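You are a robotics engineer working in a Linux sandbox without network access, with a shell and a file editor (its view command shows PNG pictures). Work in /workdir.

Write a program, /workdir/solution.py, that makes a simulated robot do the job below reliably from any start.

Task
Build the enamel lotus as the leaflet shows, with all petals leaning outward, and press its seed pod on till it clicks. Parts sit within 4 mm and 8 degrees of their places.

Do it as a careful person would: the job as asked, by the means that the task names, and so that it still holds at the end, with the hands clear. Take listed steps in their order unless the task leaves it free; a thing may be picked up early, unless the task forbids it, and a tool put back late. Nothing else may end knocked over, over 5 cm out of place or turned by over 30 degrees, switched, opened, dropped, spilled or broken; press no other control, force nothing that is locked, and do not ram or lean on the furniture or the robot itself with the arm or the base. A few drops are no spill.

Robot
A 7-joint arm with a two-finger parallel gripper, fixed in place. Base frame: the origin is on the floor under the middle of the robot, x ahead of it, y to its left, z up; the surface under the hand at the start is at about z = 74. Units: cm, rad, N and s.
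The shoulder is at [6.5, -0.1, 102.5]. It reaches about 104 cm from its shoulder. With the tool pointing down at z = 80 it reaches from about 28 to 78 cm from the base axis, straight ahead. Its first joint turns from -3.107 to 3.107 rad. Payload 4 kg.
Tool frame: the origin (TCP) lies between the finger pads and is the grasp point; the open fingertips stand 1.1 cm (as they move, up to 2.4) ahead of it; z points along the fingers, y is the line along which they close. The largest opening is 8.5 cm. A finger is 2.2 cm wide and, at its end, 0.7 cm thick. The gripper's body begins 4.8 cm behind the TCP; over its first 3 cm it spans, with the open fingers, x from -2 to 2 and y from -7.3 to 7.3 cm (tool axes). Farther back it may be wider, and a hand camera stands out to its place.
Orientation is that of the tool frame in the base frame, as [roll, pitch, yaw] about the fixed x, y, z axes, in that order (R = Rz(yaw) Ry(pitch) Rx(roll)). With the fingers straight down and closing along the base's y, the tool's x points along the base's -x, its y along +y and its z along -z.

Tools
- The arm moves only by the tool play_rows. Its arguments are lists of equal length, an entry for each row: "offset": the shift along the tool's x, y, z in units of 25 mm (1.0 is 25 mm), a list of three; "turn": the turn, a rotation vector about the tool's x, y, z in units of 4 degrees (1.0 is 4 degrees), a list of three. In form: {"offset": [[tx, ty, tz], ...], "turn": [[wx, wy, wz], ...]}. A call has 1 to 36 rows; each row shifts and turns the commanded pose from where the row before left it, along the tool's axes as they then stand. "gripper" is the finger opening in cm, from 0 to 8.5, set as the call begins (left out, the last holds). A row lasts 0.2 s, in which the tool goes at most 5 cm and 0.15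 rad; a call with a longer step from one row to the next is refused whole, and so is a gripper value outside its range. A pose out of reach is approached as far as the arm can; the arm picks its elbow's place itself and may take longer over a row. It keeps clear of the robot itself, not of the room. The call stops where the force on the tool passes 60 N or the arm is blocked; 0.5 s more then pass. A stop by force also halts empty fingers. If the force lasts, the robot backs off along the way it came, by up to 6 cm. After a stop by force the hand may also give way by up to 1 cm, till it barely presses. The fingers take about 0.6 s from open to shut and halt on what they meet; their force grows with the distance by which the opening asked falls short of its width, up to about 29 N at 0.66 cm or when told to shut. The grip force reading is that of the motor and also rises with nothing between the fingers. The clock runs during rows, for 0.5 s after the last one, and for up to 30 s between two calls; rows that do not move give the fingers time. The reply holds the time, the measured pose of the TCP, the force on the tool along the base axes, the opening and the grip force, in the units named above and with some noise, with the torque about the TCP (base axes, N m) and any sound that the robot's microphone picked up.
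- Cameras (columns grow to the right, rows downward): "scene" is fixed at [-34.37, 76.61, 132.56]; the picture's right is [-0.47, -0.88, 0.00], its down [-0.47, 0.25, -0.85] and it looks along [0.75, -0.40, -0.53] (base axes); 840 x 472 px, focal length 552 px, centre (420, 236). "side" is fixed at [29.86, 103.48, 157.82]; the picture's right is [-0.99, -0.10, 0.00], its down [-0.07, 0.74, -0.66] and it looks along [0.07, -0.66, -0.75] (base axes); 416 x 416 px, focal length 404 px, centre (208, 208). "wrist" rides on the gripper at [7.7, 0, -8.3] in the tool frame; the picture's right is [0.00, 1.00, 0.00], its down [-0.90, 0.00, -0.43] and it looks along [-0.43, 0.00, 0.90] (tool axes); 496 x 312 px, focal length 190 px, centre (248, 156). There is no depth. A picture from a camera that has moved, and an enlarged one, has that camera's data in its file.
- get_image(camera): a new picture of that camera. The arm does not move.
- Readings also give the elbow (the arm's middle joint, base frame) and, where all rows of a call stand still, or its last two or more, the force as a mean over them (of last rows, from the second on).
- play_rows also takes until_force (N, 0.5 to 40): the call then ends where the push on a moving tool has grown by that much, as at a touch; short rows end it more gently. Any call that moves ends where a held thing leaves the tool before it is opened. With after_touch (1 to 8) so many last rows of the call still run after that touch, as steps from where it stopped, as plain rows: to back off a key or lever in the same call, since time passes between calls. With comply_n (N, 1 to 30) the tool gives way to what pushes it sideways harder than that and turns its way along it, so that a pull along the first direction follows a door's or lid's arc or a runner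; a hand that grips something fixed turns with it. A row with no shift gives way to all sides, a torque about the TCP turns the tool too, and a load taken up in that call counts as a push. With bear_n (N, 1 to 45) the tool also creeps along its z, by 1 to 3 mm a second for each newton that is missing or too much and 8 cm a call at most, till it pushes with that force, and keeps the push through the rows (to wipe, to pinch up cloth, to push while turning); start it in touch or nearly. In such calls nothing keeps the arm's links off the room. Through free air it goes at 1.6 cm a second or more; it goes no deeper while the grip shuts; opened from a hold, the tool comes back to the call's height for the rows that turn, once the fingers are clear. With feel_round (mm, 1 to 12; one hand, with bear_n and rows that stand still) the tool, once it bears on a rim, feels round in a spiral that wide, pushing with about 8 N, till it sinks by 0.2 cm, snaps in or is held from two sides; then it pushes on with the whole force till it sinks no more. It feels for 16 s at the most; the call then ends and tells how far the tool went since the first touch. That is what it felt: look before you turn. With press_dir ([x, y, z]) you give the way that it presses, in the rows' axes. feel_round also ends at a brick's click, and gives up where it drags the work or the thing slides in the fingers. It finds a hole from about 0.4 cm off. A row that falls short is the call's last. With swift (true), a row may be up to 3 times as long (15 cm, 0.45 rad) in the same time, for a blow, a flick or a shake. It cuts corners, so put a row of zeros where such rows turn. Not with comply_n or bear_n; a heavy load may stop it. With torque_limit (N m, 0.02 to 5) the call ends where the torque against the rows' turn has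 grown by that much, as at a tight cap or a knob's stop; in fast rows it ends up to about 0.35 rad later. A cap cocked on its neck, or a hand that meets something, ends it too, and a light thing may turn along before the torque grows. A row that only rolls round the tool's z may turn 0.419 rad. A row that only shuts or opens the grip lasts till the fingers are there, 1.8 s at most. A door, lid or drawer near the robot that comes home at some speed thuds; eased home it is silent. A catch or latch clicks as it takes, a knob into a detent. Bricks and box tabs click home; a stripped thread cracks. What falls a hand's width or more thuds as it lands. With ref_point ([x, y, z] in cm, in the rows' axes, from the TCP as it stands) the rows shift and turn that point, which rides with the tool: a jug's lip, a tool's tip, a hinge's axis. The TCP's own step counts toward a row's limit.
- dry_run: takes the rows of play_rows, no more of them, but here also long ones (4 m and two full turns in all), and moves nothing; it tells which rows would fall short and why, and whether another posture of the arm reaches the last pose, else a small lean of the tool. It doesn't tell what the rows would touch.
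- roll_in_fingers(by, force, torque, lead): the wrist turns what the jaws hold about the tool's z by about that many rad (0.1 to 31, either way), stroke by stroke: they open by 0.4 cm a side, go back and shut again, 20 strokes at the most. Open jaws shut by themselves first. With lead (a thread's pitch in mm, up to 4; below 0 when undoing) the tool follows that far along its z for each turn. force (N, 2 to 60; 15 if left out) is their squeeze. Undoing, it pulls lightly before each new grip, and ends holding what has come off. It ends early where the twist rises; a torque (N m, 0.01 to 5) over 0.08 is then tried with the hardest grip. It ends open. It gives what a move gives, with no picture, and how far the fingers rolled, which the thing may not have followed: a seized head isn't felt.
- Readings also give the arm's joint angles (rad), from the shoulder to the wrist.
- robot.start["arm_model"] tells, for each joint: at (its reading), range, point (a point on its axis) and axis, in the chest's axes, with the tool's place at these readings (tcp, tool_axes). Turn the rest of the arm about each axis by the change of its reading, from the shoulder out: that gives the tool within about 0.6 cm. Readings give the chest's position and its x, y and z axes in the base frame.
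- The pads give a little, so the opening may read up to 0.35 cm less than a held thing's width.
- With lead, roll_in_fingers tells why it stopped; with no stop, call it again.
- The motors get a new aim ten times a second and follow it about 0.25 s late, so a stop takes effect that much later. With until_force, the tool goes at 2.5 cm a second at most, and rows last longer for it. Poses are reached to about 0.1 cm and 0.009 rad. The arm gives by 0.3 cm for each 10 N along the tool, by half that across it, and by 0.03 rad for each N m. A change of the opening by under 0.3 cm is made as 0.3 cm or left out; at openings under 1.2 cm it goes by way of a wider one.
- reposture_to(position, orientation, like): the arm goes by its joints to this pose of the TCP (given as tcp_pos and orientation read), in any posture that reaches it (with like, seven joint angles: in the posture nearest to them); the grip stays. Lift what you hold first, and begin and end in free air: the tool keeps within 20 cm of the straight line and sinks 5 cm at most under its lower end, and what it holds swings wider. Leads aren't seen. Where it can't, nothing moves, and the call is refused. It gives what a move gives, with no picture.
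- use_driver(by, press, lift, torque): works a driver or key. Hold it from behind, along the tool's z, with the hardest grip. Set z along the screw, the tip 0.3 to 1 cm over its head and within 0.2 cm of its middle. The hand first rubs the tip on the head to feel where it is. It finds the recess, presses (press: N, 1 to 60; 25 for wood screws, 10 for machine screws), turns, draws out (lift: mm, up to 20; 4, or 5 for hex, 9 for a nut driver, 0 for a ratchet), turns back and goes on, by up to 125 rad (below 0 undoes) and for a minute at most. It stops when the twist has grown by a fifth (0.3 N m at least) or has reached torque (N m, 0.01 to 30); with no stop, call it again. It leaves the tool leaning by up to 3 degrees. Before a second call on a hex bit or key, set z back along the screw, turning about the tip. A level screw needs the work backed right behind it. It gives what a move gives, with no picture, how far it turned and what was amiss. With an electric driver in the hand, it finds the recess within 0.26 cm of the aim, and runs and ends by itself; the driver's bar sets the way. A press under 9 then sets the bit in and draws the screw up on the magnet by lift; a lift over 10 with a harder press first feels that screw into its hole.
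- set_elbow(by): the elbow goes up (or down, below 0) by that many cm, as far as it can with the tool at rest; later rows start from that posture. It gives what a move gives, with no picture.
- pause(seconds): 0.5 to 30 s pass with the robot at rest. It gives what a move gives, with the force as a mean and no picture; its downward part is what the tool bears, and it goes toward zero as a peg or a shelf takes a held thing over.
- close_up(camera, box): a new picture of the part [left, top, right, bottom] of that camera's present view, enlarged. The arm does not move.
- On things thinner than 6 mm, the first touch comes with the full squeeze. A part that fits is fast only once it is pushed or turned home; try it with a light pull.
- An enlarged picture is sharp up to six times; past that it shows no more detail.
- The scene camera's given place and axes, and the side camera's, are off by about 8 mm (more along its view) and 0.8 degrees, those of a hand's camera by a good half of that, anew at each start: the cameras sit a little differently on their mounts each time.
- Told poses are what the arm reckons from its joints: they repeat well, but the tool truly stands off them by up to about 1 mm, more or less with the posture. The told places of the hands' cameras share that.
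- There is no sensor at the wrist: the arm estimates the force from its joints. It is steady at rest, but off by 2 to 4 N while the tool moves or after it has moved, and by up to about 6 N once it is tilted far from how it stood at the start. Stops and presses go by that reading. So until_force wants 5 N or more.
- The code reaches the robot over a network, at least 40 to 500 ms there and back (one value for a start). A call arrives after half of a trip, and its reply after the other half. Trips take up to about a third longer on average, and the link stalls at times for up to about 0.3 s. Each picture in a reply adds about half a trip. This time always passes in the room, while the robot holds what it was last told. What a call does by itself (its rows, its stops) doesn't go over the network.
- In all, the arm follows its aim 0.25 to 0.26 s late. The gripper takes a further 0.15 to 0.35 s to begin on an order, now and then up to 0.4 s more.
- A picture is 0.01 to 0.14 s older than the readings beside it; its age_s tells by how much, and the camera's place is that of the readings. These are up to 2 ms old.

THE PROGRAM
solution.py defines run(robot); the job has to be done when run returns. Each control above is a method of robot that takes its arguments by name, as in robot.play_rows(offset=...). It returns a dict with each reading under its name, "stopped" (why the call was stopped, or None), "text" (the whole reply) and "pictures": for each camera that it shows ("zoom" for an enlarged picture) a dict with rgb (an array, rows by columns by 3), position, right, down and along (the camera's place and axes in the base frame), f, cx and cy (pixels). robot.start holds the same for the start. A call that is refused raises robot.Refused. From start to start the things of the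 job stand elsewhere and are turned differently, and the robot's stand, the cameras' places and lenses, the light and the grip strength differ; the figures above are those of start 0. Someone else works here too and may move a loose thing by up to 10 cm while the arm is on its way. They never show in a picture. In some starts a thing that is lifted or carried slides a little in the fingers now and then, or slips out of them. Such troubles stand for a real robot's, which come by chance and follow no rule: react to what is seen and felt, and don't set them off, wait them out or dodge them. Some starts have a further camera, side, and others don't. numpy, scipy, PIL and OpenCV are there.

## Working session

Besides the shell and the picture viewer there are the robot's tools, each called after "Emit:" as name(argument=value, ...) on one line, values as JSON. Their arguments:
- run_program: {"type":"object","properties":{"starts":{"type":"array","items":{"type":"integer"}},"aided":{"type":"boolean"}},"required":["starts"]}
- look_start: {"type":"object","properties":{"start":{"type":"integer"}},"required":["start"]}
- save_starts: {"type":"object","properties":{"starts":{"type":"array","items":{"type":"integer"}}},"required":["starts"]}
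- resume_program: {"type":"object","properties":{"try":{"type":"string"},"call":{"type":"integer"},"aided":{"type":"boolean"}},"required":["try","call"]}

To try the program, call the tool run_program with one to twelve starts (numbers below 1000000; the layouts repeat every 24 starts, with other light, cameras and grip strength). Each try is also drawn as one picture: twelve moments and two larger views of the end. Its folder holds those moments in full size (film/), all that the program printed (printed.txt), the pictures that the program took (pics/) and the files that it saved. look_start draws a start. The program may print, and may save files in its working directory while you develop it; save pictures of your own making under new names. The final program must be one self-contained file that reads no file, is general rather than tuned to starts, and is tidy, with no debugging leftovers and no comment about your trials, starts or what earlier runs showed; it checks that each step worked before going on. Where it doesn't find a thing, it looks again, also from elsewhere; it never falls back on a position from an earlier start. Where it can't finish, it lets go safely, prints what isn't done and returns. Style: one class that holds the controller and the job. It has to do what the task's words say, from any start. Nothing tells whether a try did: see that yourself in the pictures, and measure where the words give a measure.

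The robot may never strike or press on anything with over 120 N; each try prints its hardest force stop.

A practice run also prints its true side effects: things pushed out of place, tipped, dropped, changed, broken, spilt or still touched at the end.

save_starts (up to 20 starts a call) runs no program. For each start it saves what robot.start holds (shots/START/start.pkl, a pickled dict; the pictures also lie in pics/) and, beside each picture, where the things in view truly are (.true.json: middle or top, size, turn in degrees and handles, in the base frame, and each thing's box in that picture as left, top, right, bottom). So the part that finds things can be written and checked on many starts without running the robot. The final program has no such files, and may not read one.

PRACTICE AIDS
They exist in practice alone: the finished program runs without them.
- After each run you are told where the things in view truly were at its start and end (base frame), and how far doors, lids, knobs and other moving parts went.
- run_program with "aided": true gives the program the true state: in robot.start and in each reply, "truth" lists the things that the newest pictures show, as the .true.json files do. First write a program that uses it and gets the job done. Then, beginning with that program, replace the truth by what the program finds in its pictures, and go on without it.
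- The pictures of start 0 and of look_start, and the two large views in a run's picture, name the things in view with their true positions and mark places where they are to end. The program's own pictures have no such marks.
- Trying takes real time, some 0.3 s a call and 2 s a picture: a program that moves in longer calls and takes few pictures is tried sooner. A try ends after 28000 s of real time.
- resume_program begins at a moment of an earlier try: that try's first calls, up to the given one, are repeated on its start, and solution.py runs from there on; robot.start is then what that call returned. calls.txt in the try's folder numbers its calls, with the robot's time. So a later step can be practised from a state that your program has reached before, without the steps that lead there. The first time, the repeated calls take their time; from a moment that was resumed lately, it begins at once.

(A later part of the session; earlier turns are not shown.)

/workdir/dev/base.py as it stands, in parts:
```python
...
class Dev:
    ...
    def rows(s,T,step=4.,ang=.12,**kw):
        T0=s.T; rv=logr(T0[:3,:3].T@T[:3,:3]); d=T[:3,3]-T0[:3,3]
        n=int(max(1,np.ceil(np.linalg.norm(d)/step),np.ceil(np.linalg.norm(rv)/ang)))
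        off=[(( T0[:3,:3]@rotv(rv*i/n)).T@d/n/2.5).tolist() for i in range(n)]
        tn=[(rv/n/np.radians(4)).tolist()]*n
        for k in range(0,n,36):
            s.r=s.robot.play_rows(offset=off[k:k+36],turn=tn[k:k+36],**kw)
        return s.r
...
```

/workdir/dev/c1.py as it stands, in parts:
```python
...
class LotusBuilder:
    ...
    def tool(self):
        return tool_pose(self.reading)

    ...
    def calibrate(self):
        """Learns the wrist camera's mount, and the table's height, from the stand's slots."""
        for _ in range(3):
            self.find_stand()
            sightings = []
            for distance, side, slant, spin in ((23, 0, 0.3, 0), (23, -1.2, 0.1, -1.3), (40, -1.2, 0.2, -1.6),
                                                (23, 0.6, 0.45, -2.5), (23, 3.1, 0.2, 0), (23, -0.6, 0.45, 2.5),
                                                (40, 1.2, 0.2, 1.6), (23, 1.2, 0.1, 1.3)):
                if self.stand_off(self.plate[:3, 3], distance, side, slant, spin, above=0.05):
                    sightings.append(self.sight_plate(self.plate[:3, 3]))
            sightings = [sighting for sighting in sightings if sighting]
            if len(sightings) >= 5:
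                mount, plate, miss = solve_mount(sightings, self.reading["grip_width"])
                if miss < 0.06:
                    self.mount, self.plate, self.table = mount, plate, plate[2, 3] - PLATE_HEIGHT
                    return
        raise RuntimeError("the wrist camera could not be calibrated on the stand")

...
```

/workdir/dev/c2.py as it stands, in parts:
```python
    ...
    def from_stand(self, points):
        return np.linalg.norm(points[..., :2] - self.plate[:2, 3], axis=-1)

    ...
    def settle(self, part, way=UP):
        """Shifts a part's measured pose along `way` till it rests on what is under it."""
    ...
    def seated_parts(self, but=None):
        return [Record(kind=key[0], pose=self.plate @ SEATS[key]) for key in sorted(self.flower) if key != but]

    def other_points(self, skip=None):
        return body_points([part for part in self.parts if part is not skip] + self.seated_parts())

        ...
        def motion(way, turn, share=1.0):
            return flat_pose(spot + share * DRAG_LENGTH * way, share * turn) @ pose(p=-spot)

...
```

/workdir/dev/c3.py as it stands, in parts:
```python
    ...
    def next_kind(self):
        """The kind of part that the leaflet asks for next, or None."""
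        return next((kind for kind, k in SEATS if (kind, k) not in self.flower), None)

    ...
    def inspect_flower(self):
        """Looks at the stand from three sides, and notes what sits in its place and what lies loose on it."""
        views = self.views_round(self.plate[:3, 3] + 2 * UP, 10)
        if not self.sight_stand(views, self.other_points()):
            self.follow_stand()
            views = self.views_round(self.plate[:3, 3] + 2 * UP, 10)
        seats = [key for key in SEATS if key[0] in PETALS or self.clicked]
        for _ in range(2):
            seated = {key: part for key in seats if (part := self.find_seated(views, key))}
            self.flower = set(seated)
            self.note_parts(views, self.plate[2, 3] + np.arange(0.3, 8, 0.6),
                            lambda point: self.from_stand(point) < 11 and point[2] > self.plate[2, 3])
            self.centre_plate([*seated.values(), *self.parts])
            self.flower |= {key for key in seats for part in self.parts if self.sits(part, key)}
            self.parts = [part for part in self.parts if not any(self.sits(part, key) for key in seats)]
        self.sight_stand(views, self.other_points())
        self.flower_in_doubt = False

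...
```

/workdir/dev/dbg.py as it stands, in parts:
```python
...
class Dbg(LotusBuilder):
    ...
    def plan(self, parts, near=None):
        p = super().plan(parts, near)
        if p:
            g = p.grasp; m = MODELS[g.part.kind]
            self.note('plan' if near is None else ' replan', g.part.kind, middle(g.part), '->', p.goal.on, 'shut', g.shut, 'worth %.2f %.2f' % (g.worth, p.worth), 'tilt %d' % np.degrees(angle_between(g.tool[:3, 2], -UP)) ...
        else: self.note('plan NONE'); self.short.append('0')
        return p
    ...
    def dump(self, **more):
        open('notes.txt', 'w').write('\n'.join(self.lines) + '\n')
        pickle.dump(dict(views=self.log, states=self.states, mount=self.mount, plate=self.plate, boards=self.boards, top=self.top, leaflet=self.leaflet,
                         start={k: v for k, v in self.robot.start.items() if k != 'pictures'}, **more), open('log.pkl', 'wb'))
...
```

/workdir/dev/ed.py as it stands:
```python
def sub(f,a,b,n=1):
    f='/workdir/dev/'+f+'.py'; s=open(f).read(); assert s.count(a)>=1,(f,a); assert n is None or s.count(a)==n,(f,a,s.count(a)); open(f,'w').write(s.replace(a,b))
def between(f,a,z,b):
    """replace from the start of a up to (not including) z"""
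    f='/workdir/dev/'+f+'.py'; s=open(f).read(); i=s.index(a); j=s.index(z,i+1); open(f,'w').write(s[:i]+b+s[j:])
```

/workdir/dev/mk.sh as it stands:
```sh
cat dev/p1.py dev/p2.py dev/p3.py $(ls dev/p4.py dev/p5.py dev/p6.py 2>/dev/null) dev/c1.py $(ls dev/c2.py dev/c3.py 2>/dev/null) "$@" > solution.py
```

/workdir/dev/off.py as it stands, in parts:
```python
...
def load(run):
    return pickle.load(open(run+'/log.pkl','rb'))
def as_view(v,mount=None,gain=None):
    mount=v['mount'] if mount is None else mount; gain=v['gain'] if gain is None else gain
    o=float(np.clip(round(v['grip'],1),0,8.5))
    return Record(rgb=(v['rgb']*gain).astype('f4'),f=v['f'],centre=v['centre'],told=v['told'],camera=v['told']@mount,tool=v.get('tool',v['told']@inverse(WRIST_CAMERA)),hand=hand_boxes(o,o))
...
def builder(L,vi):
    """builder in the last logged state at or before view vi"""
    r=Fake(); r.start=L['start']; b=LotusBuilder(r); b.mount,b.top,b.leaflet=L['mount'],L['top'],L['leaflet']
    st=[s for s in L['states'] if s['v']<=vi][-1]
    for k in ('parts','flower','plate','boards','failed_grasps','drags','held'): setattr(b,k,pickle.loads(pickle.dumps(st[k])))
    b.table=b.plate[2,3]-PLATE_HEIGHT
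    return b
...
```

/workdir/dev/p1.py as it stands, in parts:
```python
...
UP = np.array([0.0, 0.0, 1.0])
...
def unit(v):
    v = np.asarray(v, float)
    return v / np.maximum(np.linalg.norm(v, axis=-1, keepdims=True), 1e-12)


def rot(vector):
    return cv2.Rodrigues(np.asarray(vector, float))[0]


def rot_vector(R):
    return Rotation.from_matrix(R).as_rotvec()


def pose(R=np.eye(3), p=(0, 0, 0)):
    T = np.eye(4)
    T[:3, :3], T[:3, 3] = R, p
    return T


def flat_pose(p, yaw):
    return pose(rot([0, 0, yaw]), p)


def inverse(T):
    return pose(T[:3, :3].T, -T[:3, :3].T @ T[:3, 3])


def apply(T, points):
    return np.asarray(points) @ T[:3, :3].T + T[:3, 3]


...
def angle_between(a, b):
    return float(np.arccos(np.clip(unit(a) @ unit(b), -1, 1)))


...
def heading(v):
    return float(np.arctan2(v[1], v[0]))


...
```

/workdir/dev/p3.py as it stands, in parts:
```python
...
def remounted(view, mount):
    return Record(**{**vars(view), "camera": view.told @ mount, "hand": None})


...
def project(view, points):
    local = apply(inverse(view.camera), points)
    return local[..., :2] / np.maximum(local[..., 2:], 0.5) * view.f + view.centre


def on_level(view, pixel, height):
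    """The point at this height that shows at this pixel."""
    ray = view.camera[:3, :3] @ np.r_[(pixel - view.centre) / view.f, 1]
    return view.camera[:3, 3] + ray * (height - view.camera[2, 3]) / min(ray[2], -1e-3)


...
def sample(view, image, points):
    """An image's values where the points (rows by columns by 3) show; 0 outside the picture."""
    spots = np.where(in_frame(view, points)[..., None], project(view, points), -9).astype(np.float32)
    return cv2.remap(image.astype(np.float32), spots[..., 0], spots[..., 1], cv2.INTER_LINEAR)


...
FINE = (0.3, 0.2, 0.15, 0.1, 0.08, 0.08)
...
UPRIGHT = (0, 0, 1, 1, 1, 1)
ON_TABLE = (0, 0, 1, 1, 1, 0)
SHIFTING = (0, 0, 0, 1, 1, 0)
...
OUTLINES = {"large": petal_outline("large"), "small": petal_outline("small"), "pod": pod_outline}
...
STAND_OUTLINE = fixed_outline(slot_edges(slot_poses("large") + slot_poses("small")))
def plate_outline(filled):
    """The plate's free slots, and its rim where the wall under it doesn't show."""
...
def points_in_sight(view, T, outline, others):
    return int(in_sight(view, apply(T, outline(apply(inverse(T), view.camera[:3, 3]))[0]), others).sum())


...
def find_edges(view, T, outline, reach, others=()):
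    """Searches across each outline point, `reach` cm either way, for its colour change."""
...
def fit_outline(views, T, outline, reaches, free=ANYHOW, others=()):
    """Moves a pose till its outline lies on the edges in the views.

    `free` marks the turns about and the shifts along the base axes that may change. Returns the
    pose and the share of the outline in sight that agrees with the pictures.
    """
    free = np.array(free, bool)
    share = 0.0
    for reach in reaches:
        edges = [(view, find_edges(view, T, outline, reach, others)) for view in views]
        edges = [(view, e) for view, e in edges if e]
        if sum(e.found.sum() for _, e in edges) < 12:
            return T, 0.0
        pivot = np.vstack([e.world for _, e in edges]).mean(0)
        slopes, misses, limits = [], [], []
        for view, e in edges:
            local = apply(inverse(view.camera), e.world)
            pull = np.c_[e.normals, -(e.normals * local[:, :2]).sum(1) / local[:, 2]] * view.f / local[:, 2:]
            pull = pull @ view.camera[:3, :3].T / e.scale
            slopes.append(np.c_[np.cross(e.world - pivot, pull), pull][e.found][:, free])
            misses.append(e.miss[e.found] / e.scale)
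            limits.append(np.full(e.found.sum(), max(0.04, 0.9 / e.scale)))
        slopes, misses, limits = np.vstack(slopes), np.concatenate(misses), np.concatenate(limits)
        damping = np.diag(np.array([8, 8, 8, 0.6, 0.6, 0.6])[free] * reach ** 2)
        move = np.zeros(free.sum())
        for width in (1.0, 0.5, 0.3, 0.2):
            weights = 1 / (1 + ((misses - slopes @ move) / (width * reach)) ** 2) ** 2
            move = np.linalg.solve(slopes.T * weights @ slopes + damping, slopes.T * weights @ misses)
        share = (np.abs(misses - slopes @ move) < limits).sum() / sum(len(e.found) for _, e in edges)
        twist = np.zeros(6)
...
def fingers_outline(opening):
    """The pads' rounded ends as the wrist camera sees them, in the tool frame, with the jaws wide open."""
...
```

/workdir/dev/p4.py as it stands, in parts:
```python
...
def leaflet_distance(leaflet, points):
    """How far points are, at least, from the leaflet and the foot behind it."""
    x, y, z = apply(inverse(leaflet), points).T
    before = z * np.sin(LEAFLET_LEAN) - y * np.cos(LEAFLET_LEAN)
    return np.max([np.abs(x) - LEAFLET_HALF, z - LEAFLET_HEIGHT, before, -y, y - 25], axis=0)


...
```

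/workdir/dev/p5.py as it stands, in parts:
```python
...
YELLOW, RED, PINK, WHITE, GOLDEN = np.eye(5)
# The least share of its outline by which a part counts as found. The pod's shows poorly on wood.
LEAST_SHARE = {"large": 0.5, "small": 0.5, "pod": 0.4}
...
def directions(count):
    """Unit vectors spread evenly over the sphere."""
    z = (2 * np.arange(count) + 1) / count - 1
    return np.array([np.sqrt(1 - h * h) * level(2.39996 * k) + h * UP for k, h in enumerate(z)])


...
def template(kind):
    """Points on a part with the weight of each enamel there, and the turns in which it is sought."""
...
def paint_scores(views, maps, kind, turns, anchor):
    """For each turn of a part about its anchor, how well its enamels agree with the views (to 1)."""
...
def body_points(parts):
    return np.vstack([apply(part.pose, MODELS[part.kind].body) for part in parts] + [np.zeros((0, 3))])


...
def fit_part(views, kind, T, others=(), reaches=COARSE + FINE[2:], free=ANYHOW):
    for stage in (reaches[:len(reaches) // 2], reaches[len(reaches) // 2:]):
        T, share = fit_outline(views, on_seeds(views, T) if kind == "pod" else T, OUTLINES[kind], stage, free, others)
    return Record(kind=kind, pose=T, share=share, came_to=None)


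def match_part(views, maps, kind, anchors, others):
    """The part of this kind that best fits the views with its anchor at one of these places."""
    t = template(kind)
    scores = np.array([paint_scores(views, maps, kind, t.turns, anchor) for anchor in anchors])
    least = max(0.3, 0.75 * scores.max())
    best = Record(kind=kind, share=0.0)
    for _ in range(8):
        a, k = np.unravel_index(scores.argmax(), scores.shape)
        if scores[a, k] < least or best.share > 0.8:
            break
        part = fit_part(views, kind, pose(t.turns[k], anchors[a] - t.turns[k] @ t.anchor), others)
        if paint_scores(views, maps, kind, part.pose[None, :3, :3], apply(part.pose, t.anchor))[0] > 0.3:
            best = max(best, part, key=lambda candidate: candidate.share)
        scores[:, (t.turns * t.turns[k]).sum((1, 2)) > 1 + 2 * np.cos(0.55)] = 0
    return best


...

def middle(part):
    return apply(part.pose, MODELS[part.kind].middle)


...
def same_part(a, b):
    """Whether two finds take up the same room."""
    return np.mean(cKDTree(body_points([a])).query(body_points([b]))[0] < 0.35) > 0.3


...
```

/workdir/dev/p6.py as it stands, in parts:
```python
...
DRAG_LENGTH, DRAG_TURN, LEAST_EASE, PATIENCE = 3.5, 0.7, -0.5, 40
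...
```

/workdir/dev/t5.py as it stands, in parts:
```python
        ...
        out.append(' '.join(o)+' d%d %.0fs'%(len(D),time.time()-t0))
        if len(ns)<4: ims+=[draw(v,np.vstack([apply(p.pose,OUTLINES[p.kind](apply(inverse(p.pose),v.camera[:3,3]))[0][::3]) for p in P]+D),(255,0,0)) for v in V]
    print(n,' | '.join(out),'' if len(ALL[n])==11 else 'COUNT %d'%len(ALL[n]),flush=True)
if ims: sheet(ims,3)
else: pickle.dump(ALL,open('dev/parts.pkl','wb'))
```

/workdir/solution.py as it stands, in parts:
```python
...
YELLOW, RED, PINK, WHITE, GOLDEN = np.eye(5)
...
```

View /workdir/v/a.png

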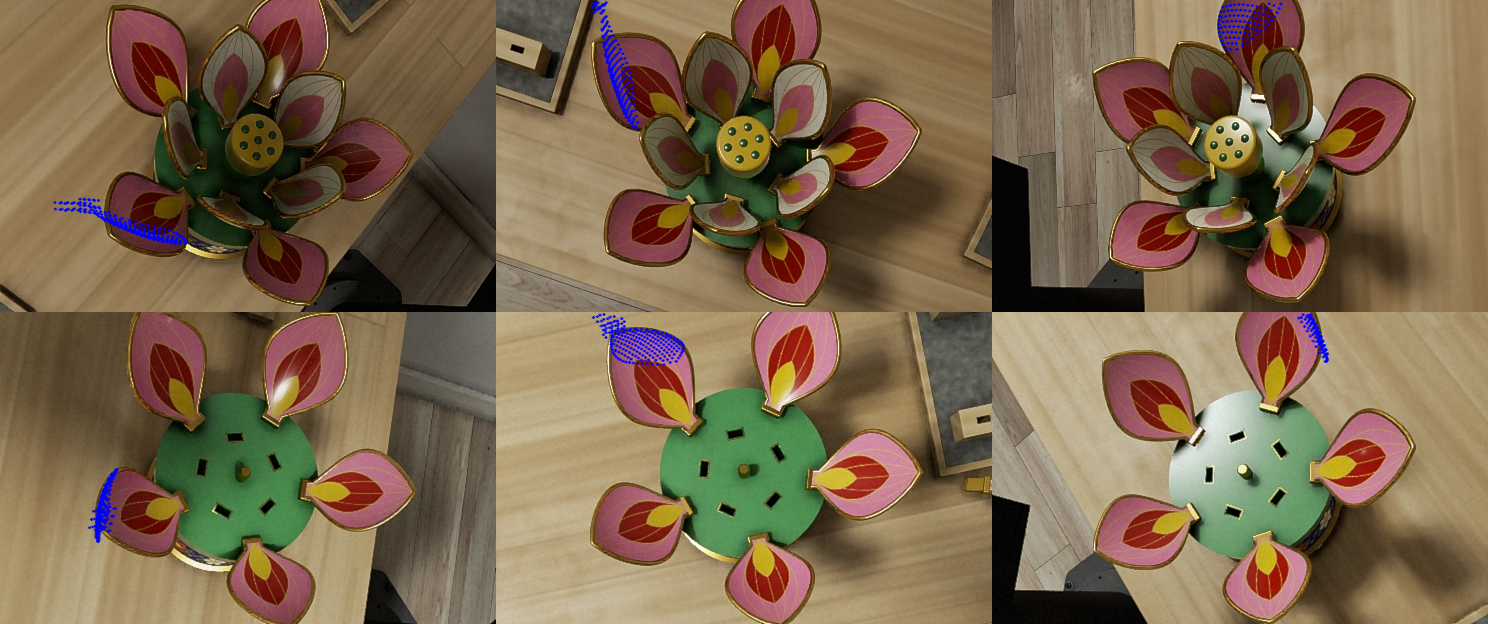

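```bash
cd /workdir; export OMP_NUM_THREADS=1; cat > dev/t29.py <<'E'
# support of all finds in logged examinations
exec(open('dev/off.py').read())
fp=find_parts; OUT=[]
def find_parts(views,heights,wanted,known=()):
    P,D=fp(views,heights,wanted,known)
    for p in P:
        oth=body_points([q for q in [*P,*known] if q is not p])
        n=sum(points_in_sight(v,p.pose,OUTLINES[p.kind],oth) for v in views)
        OUT.append('%s%.2f*%d%s'%(p.kind[0],p.share,n,'' if not len(oth) or (d:=cKDTree(oth).query(body_points([p]))[0].min())>.3 else '(%.2f)'%d))
    return P,D
for run in sorted(sum((glob.glob('runs/'+a) for a in sys.argv[1:]),[])):
    L=load(run); V=L['views']; k=0; seen=0
    while k<len(V)-2:
        if V[k]['tag']=='examine' and V[k+2]['tag']=='examine' and any(s['v']<=k for s in L['states']) and seen<9:
            b=builder(L,k); W=[as_view(v) for v in V[k:k+3]]; c=on_level(W[1],np.array(W[1].rgb.shape[1::-1])/2,b.table)
            find_parts(W,b.table+np.arange(.3,6,.5),lambda p: np.linalg.norm(p[:2]-c[:2])<14 and b.from_stand(p)>5 and leaflet_distance(b.leaflet,p[None])[0]>.5,b.seated_parts()); k+=3; seen+=1; OUT.append('|')
        else: k+=1
    for st in [s for s in L['states'] if s['name']=='inspect_flower'][:4]:
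        b=builder(L,st['v'])
        for k in ('parts','flower','plate'): setattr(b,k,pickle.loads(pickle.dumps(st[k])))
        OUT.append('I:'); find_parts([as_view(v) for v in V[st['v']:st['v']+3]],b.plate[2,3]+np.arange(.3,8,.6),lambda p:b.from_stand(p)<11,b.parts+b.seated_parts())
    print(run[5:],' '.join(OUT),flush=True); OUT.clear(); del L,V
E
(timeout 560 python3 dev/t29.py 025_start14 025_start32 025_start40 025_start42 > /tmp/a0.txt 2>&1 &  timeout 560 python3 dev/t29.py 025_start31 025_start3[5679] > /tmp/a1.txt 2>&1; wait); cat /tmp/a0.txt /tmp/a1.txt
```

```text
025_start14 l0.96*504 | l0.90*504 | l0.94*504 | l0.86*504 | l0.92*504 | s0.96*504 | s0.92*425(0.09) s0.71*71(0.09) s0.96*272 | s0.93*504 | s0.89*504 | I: s0.00*15(0.10) I: I: I: s0.59*73(0.07)
025_start32 l0.79*504 | l0.83*504 | | l0.91*504 | s0.83*504 | s0.76*504 | s0.85*504 | s0.79*504 | s0.88*504 | I: I: I: s0.70*40(0.01) I:
025_start40 l0.86*504 | l0.90*504 | l0.70*504 | l0.74*504 | l0.67*504 | l0.74*504 | l0.66*504 | l0.87*504 | l0.69*504 | I: I: I:
025_start42 l0.95*504 l0.97*232 | l0.94*504 l0.94*268 | l0.84*504 | l0.93*504 | s0.95*504 | s0.96*504 | s0.96*504 | s0.94*504 | s0.95*504 | I: I: I:
025_start31 l0.51*504 | l0.63*504 | s0.77*504 | s0.66*504 | s0.67*504 | s0.73*504 | p0.58*294 | p0.58*294 | p0.49*298 | I: I: I:
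025_start35 l0.96*504 | s0.87*504 p0.63*276 | s0.98*504 | s0.98*504 | s0.86*504 | s0.83*504 | s0.69*504 | s0.96*504 | I: I: I:
025_start36 l0.93*504 | l0.87*504 | s0.76*504 | s0.81*504 | s0.98*504 p0.63*142 | p0.78*416 | I: I: I:
025_start37 l0.53*504 | l0.54*504 | l0.56*504 | s0.64*504 | s0.61*504 | s0.59*504 | s0.72*504 | s0.70*504 | s0.62*504 | I: I: I:
025_start39 s0.90*504 p0.83*178 | s0.75*504 | s0.73*504 | I: I: I:
```

```bash
cd /workdir; for r in runs/025_start* runs/022_start*; do echo $r $(grep -o "seated ([^)]*) True [0-9.]*" $r/notes.txt | awk '{print $NF}' | sort -n | head -5) "|" $(grep -o "seated ([^)]*) False [0-9.]*" $r/notes.txt | awk '{print $NF}' | sort -n | tail -5); done; grep -n "False" runs/025_start37/notes.txt | head
```

```text
runs/025_start14 0.65 0.73 0.74 0.75 0.78 |
runs/025_start24 0.52 0.68 0.70 0.73 0.74 | 0.13 0.20 0.21 0.22 0.31
runs/025_start31 0.48 0.50 0.51 0.53 0.54 |
runs/025_start32 0.54 0.59 0.64 0.64 0.64 |
runs/025_start35 0.68 0.70 0.76 0.79 0.79 |
runs/025_start36 0.64 0.71 0.74 0.77 0.79 |
runs/025_start37 0.52 0.56 0.59 0.61 0.62 |
runs/025_start39 0.61 0.64 0.69 0.71 0.71 |
runs/025_start40 0.77 0.78 0.79 0.80 0.82 |
runs/025_start41 0.57 0.58 0.60 0.66 0.66 |
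runs/025_start42 0.70 0.79 0.85 0.86 0.87 |
runs/025_start43 0.55 0.70 0.70 0.71 0.71 | 0.18 0.24
runs/022_start1 0.58 0.63 0.65 0.65 0.65 | 0.00
runs/022_start10 0.61 0.67 0.68 0.73 0.74 |
runs/022_start11 0.58 0.68 0.69 0.70 0.71 |
runs/022_start12 0.58 0.63 0.64 0.65 0.67 |
runs/022_start13 0.56 0.70 0.70 0.75 0.75 |
runs/022_start14 0.62 0.68 0.73 0.73 0.75 |
runs/022_start2 0.65 0.65 0.66 0.66 0.68 |
runs/022_start3 0.62 0.69 0.71 0.72 0.72 |
runs/022_start4 0.66 0.70 0.80 0.81 0.82 |
runs/022_start5 0.64 0.64 0.64 0.65 0.65 |
runs/022_start6 0.70 0.72 0.73 0.78 0.79 |
runs/022_start9 0.56 0.64 0.64 0.65 0.65 |
435:2439 v232   OFF False [-0.12  0.03 -1.52] 0.003 [ 0.89  0.67  0.01  1.45 -0.01  1.02 -0.5 ] []
```

```bash
cd /workdir; export OMP_NUM_THREADS=1; cat > dev/t30.py <<'E'
exec(open('dev/off.py').read())
for run in sys.argv[1:]:
    L=load('runs/'+run); V=L['views']; print(run,'mount',np.degrees(rot_vector(L['mount'][:3,:3])),L['mount'][:3,3],'f',V[0]['f'],'plate z',L['plate'][2,3])
    st=[s for s in L['states'] if s['name']=='inspect_flower'][0]; W=[as_view(v) for v in V[st['v']:st['v']+3]]
    o=plate_outline(st['flower']); b=builder(L,st['v']); hid=b.other_points()
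    print('  all',fit_outline(W,st['plate'],o,FINE,UPRIGHT,hid)[1])
    for v in W:
        T,s=fit_outline([v],st['plate'],o,FINE,ON_TABLE,hid); d=T@inverse(st['plate']); print('   plate',round(s,2),T[:3,3]-st['plate'][:3,3],'%.1f'%np.degrees(heading(d[:,0])))
    k=[k for k in range(len(V)-2) if V[k]['tag']=='examine' and V[k+2]['tag']=='examine' and k>L['states'][0]['v']][0]
    b=builder(L,k); W=[as_view(v) for v in V[k:k+3]]; c=on_level(W[1],np.array(W[1].rgb.shape[1::-1])/2,b.table)
    P=find_parts(W,b.table+np.arange(.3,6,.5),lambda p: np.linalg.norm(p[:2]-c[:2])<10,b.seated_parts())[0]
    for p in P[:1]:
        print('  part',p.kind,p.share,middle(p))
        for v in W:
            q=fit_part([v],p.kind,p.pose,(),FINE,SHIFTING); print('   ',round(q.share,2),middle(q)-middle(p),'tool x',v.tool[:3,0])
E
python3 dev/t30.py 025_start31 025_start37 025_start42
```

```text
025_start31 mount [ 0.11 -0.41 -0.09] [ 0.34  0.06 -0.1 ] f 189.5 plate z 81.86906926292689
  all 0.7453580901856764
   plate 0.97 [ 0.05 -0.03  0.  ] 0.4
   plate 0.84 [ 0.05 -0.01  0.  ] 0.7
   plate 0.46 [-0.07 -0.08  0.  ] 0.3
  part large 0.5099206349206349 [50.45 24.2  74.58]
    0.57 [0.05 0.03 0.  ] tool x [ 0.99 -0.11 -0.02]
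    0.73 [-0.03  0.07  0.  ] tool x [0.83 0.39 0.4 ]
    0.62 [-0.01 -0.01  0.  ] tool x [0.   0.9  0.43]
025_start37 mount [ 0.23 -0.33 -0.06] [-0.01  0.15  0.83] f 189.5 plate z 81.86118264235793
  all 0.6666666666666666
   plate 0.91 [-0.05  0.02  0.  ] 0.2
   plate 0.98 [ 0.02 -0.03  0.  ] 0.0
   plate 0.6 [-0.05  0.06  0.  ] 0.1
  part large 0.5337301587301587 [25.08 55.11 75.48]
    0.9 [-0.   -0.09  0.  ] tool x [0.89 0.15 0.43]
    0.96 [ 0.23 -0.06  0.  ] tool x [0.2  0.82 0.53]
    0.95 [0.01 0.   0.  ] tool x [-0.26  0.96 -0.02]
025_start42 mount [-0.11 -0.05 -0.14] [ 0.36 -0.45  0.05] f 189.5 plate z 81.83587555785839
  all 0.8867924528301887
   plate 1.0 [0.06 0.03 0.  ] -0.1
   plate 0.97 [0.08 0.04 0.  ] -0.2
   plate 0.68 [0.08 0.04 0.  ] -0.4
  part large 0.9464285714285714 [31.21 60.12 74.68]
    0.93 [-0.01 -0.01  0.  ] tool x [0.87 0.02 0.5 ]
    0.97 [-0.02  0.04  0.  ] tool x [0.34 0.78 0.53]
    0.96 [ 0.01 -0.01  0.  ] tool x [-0.57  0.66  0.5 ]
```

```bash
cd /workdir; export OMP_NUM_THREADS=1; cat > dev/t31.py <<'E'
# bundle over calibration views, with extra lens terms
exec(open('dev/off.py').read())
for run in sorted(sum((glob.glob('runs/'+a) for a in sys.argv[1:]),[])):
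    L=load(run); V=[as_view(v,L['mount']) for v in L['views'] if v['tag']=='calibrate'][2:]; P0=L['states'][0]['plate']; S=[];F=[]
    for v in V:
        T,s=fit_outline([v],P0,STAND_OUTLINE,FINE,UPRIGHT)
        if s>.5: S.append((v,find_edges(v,T,STAND_OUTLINE,.1)))
        w=Record(**{**vars(v),'hand':None}); e=find_edges(w,v.tool,fingers_outline(8.53),.15)
        if e: F.append((v,e))
    def misses(x,parts=False):
        M=L['mount']@pose(rot(x[:3]),x[3:6]); P=P0@flat_pose(x[6:9],x[9]); rows=[]
        for v,e,T in [(v,e,P) for v,e in S]+[(v,e,v.tool) for v,e in F]:
            w=remounted(v,M); w.f=v.f*(1+(x[10] if len(x)>10 else 0))
            rows.append(((project(w,apply(T,e.points))-e.pixels)*e.normals).sum(1)[e.found]/e.scale)
        return rows if parts else np.concatenate(rows)
    a=least_squares(misses,np.zeros(10),loss='soft_l1',f_scale=.04); c=least_squares(misses,np.zeros(11),loss='soft_l1',f_scale=.04)
    print(run[5:],len(S),len(F),'mount',np.degrees(rot_vector(L['mount'][:3,:3])),L['mount'][:3,3],'| per view',np.array([np.median(abs(r)) for r in misses(a.x,1)[:len(S)+1]])*10,'| f %.3f cost %.2f>%.2f'%(c.x[10],a.cost,c.cost),c.x[3:6])
    del L
E
python3 dev/t31.py '025_start*'
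```

```text
025_start14 8 6 mount [ 0.16 -0.14  0.18] [-0.35 -0.26 -1.56] | per view [0.19 0.17 0.14 0.2  0.17 0.15 0.2  0.3  0.37] | f 0.007 cost 0.47>0.45 [-0.   -0.01 -0.13]
025_start24 8 6 mount [ 0.38 -0.01 -0.02] [0.11 0.02 0.11] | per view [0.18 0.13 0.14 0.15 0.16 0.11 0.16 0.17 0.2 ] | f 0.005 cost 0.27>0.26 [ 0.   -0.01 -0.1 ]
025_start31 8 6 mount [ 0.11 -0.41 -0.09] [ 0.34  0.06 -0.1 ] | per view [0.5  0.19 0.39 0.32 0.4  0.35 0.34 0.35 0.48] | f -0.000 cost 0.89>0.89 [-0.  0.  0.]
025_start32 8 6 mount [-0.45  0.2  -0.16] [0.19 0.29 0.86] | per view [0.15 0.14 0.13 0.13 0.13 0.21 0.18 0.15 0.22] | f 0.002 cost 0.26>0.26 [-0.   -0.   -0.04]
025_start35 8 6 mount [0.46 0.01 0.28] [0.06 0.02 0.29] | per view [0.18 0.13 0.16 0.17 0.15 0.13 0.16 0.18 0.24] | f 0.007 cost 0.32>0.30 [ 0.   -0.01 -0.12]
025_start36 8 6 mount [0.   0.3  0.31] [ 0.13  0.17 -0.03] | per view [0.16 0.15 0.15 0.19 0.17 0.14 0.19 0.31 0.21] | f 0.006 cost 0.39>0.37 [ 0.   -0.01 -0.12]
025_start37 8 6 mount [ 0.23 -0.33 -0.06] [-0.01  0.15  0.83] | per view [0.35 0.29 0.4  0.41 0.22 0.2  0.46 0.49 0.33] | f 0.002 cost 0.91>0.91 [ 0.    0.   -0.04]
025_start39 8 6 mount [-0.05  0.23  0.09] [-0.33 -0.57  0.5 ] | per view [0.26 0.17 0.14 0.16 0.17 0.16 0.15 0.18 0.26] | f 0.001 cost 0.36>0.35 [-0.   -0.   -0.03]
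025_start40 8 6 mount [0.22 0.04 0.2 ] [-0.29  0.66  0.23] | per view [0.24 0.18 0.22 0.31 0.24 0.21 0.36 0.29 0.24] | f -0.000 cost 0.54>0.54 [0. 0. 0.]
025_start41 8 8 mount [ 0.33  0.04 -0.68] [ 0.11  0.05 -1.32] | per view [0.49 0.24 0.28 0.26 0.34 0.34 0.19 0.43 0.46] | f 0.012 cost 0.83>0.78 [ 0.   -0.01 -0.24]
025_start42 8 6 mount [-0.11 -0.05 -0.14] [ 0.36 -0.45  0.05] | per view [0.22 0.25 0.29 0.12 0.17 0.24 0.15 0.18 0.34] | f 0.012 cost 0.47>0.40 [-0.   -0.02 -0.22]
025_start43 8 6 mount [ 0.02 -0.03  0.16] [-0.05 -0.34  0.28] | per view [0.2  0.13 0.17 0.15 0.12 0.14 0.21 0.15 0.31] | f 0.010 cost 0.32>0.27 [-0.   -0.02 -0.18]
```

```bash
cd /workdir; export OMP_NUM_THREADS=1; cat > /tmp/e.py <<'E'
exec(open('dev/ed.py').read())
sub('p3','''    share = 0.0
    for reach in reaches:''','''    share, tolerance = 0.0, 0.04 if len(views) == 1 else 0.065  # The arm's own error sets views apart.
    for reach in reaches:''')
sub('p3','max(0.04, 0.9 / e.scale)','max(tolerance, 0.9 / e.scale)')
between('p5','    for _ in range(2):\n        doubts = []','def middle(part)','''    for least in (0.6, 0.45):
        doubts = []
        for view, pixel, kinds in spots:
            ray = np.array([on_level(view, pixel, height) for height in heights])
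            ball = directions(20)[:, None] * (1.5 if kinds == ["pod"] else 0.35)
            yellow = sum(sample(other, paint @ YELLOW, ray + ball).sum(0) for other, paint in zip(views, maps))
            anchors = ray[np.argsort(-yellow)[:2]]
            way = unit(ray[0] - view.camera[:3, 3])
            misses = [np.linalg.norm(np.cross(apply(part.pose, template(part.kind).anchor) - ray[0], way))
                      for part in [*parts, *known]]
            if wanted(anchors[0]) and min(misses, default=9) > 1.2:
                others = body_points([*parts, *known])
                part = max((match_part(views, maps, kind, anchors, others) for kind in kinds), key=lambda p: p.share)
                if part.share < least:
                    doubts.append(anchors[0])
                elif not any(same_part(part, other) for other in [*parts, *known]):
                    parts.append(part)
    return [fit_part(views, part.kind, part.pose, body_points([p for p in [*parts, *known] if p is not part]), FINE)
            for part in parts], doubts


''')
sub('p5','''        if paint_scores(views, maps, kind, part.pose[None, :3, :3], apply(part.pose, t.anchor))[0] > 0.3:
''','''        shown = sum(points_in_sight(view, part.pose, OUTLINES[kind], others) for view in views)
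        if shown > 90 and paint_scores(views, maps, kind, part.pose[None, :3, :3], apply(part.pose, t.anchor))[0] > 0.3:
''')
sub('p5','''# The least share of its outline by which a part counts as found. The pod's shows poorly on wood.''','''# The least share of its outline that one view has to bear out. The pod's shows poorly on wood.''')
sub('c1','if miss < 0.06:','if miss < 0.08:')
sub('t5',"else: pickle.dump(ALL,open('dev/parts.pkl','wb'))","")
sub('t5',"if len(ns)<4:","if len(ns)<3:")
E
python3 /tmp/e.py; (timeout 570 python3 dev/t5.py 0 1 2 3 4 5 6 7 8 9 > /tmp/a0.txt 2>&1 &  timeout 570 python3 dev/t5.py 10 11 12 13 14 15 16 17 18 19 > /tmp/a1.txt 2>&1; wait); cat /tmp/a0.txt /tmp/a1.txt
```

```text
0 l0.83 l0.87 l0.82 l0.75 l0.84 d0 5s | s0.76 s0.79 s0.69 s0.87 p0.67 s0.76 d0 4s 
1 l0.74 l0.80 l0.82 l0.79 l0.77 d0 5s | s0.76 s0.75 s0.78 p0.84 s0.60 s0.52 d0 6s 
2 l0.80 l0.73 l0.69 l0.76 l0.77 d0 6s | s0.64 s0.72 s0.63 s0.77 s0.66 p0.62 d0 4s 
3 l0.77 l0.84 l0.81 l0.83 l0.74 d0 3s | s0.71 s0.64 s0.76 s0.83 p0.76 s0.56 d0 5s 
4 l0.91 l0.91 l0.89 l0.90 l0.90 d2 5s | s0.82 s0.89 s0.87 s0.87 s0.85 p0.81 d0 2s 
5 l0.73 l0.65 l0.81 l0.64 l0.68 d1 6s | s0.76 s0.69 s0.67 s0.74 s0.75 p0.65 d0 4s 
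6 l0.88 l0.85 l0.86 l0.89 l0.87 d0 4s | s0.80!25 s0.86 s0.82 s0.95 s0.96!49 p0.90!7 d0 1s 
7 l0.75 l0.74 l0.75 l0.78 l0.75 d0 5s | s0.84 s0.65 s0.82 s0.79 s0.81 p0.64 d0 3s 
8 l0.86 l0.75 l0.85 l0.74 l0.72 d0 5s | s0.69 s0.72 s0.66 s0.73 s0.61 p0.67 d0 3s 
9 l0.81 l0.76 l0.76 l0.79 l0.74 d0 5s | s0.79 s0.82 s0.82 s0.74 s0.82 p0.51 d0 6s 
10 l0.72 l0.81 l0.87 l0.92 l0.91 d0 5s | s0.81 s0.88 s0.82 s0.91 s0.91 p0.67 d0 3s 
11 l0.80 l0.72 l0.85 l0.80 l0.84 d1 6s | s0.79 s0.71 s0.77 s0.80 s0.84 p0.68 d0 4s 
12 l0.85 l0.86 l0.82 l0.85 l0.83 d0 4s | s0.77 s0.83 p0.68 s0.68 s0.58 s0.59 d0 7s 
13 l0.88 l0.88 l0.81 l0.85 l0.82 d0 4s | s0.91 s0.84 s0.79 s0.86 s0.82 p0.59 d0 4s 
14 l0.85 l0.87 l0.89 l0.87 l0.88 d0 4s | s0.76 s0.83 s0.82 s0.82 s0.84 p0.59 d0 5s 
15 l0.86 l0.91 l0.73 l0.82 l0.86 d0 4s | s0.69 s0.64 s0.73 s0.61 s0.74 p0.59 d0 6s 
16 l0.82 l0.83 l0.77 l0.77 l0.78 d0 5s | s0.80 s0.71 s0.85 s0.75 s0.86 p0.77 d0 3s 
17 l0.80 l0.81 l0.79 l0.71 l0.83 d0 5s | s0.74 s0.80 s0.77 s0.75 s0.85 p0.70 d0 4s 
18 l0.73 l0.78 l0.83 l0.74 l0.89 d0 5s | s0.71 s0.81 s0.75 p0.65 s0.64 s0.86 d0 3s 
19 l0.73 l0.78 l0.70 l0.77 l0.82 d0 5s | s0.62 s0.80 s0.77 s0.80 p0.68 s0.59 d0 4s 
```

```bash
cd /workdir; export OMP_NUM_THREADS=1; cat > dev/t32.py <<'E'
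# offline: replay the planning at logged fetch states which led to drags
exec(open('dev/off.py').read())
for run in sys.argv[1:]:
    L=load('runs/'+run); N=open('runs/'+run+'/notes.txt').read().split('\n'); vs=[int(l.split()[1][1:]) for l in N if ' drag ' in l]; last=None
    for v in vs:
        b=builder(L,v+1); b.held=None; kind=b.next_kind(); P=[p for p in b.parts if p.kind==kind]; b.drags=[]; o=[]
        if not P or (last is not None and v-last<30 and len(vs)>3 and v!=vs[-1]): continue
        last=v; t0=time.time()
        for _ in range(8):
            pl=b.plan(P)
            if pl and pl.ease>LEAST_EASE: o.append('PLAN %s %.1f'%(pl.goal.on,pl.worth)); break
            d=next(filter(None,map(b.plan_drag,P)),None)
            if not d: o.append('NONE'); break
            o.append('DRAG%s %d/%d/%d'%(d.spot[:2].round(),np.degrees(heading(d.way)),np.degrees(heading(d.motion[:,0])),np.degrees(angle_between(d.tool[:3,2],-UP)))); b.drags.append((d.spot,d.way)); d.part.pose=d.motion@d.part.pose; b.settle(d.part)
        print(run,v,kind,' '.join(o),'%.0fs'%(time.time()-t0),flush=True)
    del L
E
python3 dev/t32.py 025_start40 025_start31 025_start14 025_start37 025_start36 025_start41
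```

```text
025_start40 56 large DRAG[28. 74.] -59/40/14 PLAN table -0.8 1s
025_start40 97 large DRAG[24. 82.] -30/-40/28 PLAN table -1.0 0s
025_start40 129 large DRAG[28. 82.] -120/-40/28 PLAN table -0.9 0s
025_start40 157 large DRAG[25. 82.] -75/-40/28 PLAN table -0.9 0s
025_start31 159 small DRAG[59.  1.] -105/0/0 PLAN rack -0.1 2s
025_start31 194 pod PLAN table -1.0 2s
025_start31 230 pod PLAN table -0.2 1s
025_start31 277 pod PLAN table -0.2 1s
025_start31 303 pod PLAN table -0.2 1s
025_start14 239 small DRAG[58.  6.] -90/0/0 PLAN rack -0.2 1s
025_start36 146 small DRAG[71. 20.] 14/0/0 PLAN rack -0.1 1s
025_start41 169 small DRAG[ 50. -30.] -75/0/0 PLAN table -0.9 1s
```

```bash
cd /workdir; sh dev/mk.sh dev/dbg.py; python3 -c "import solution"
```

```text
(no output)
```

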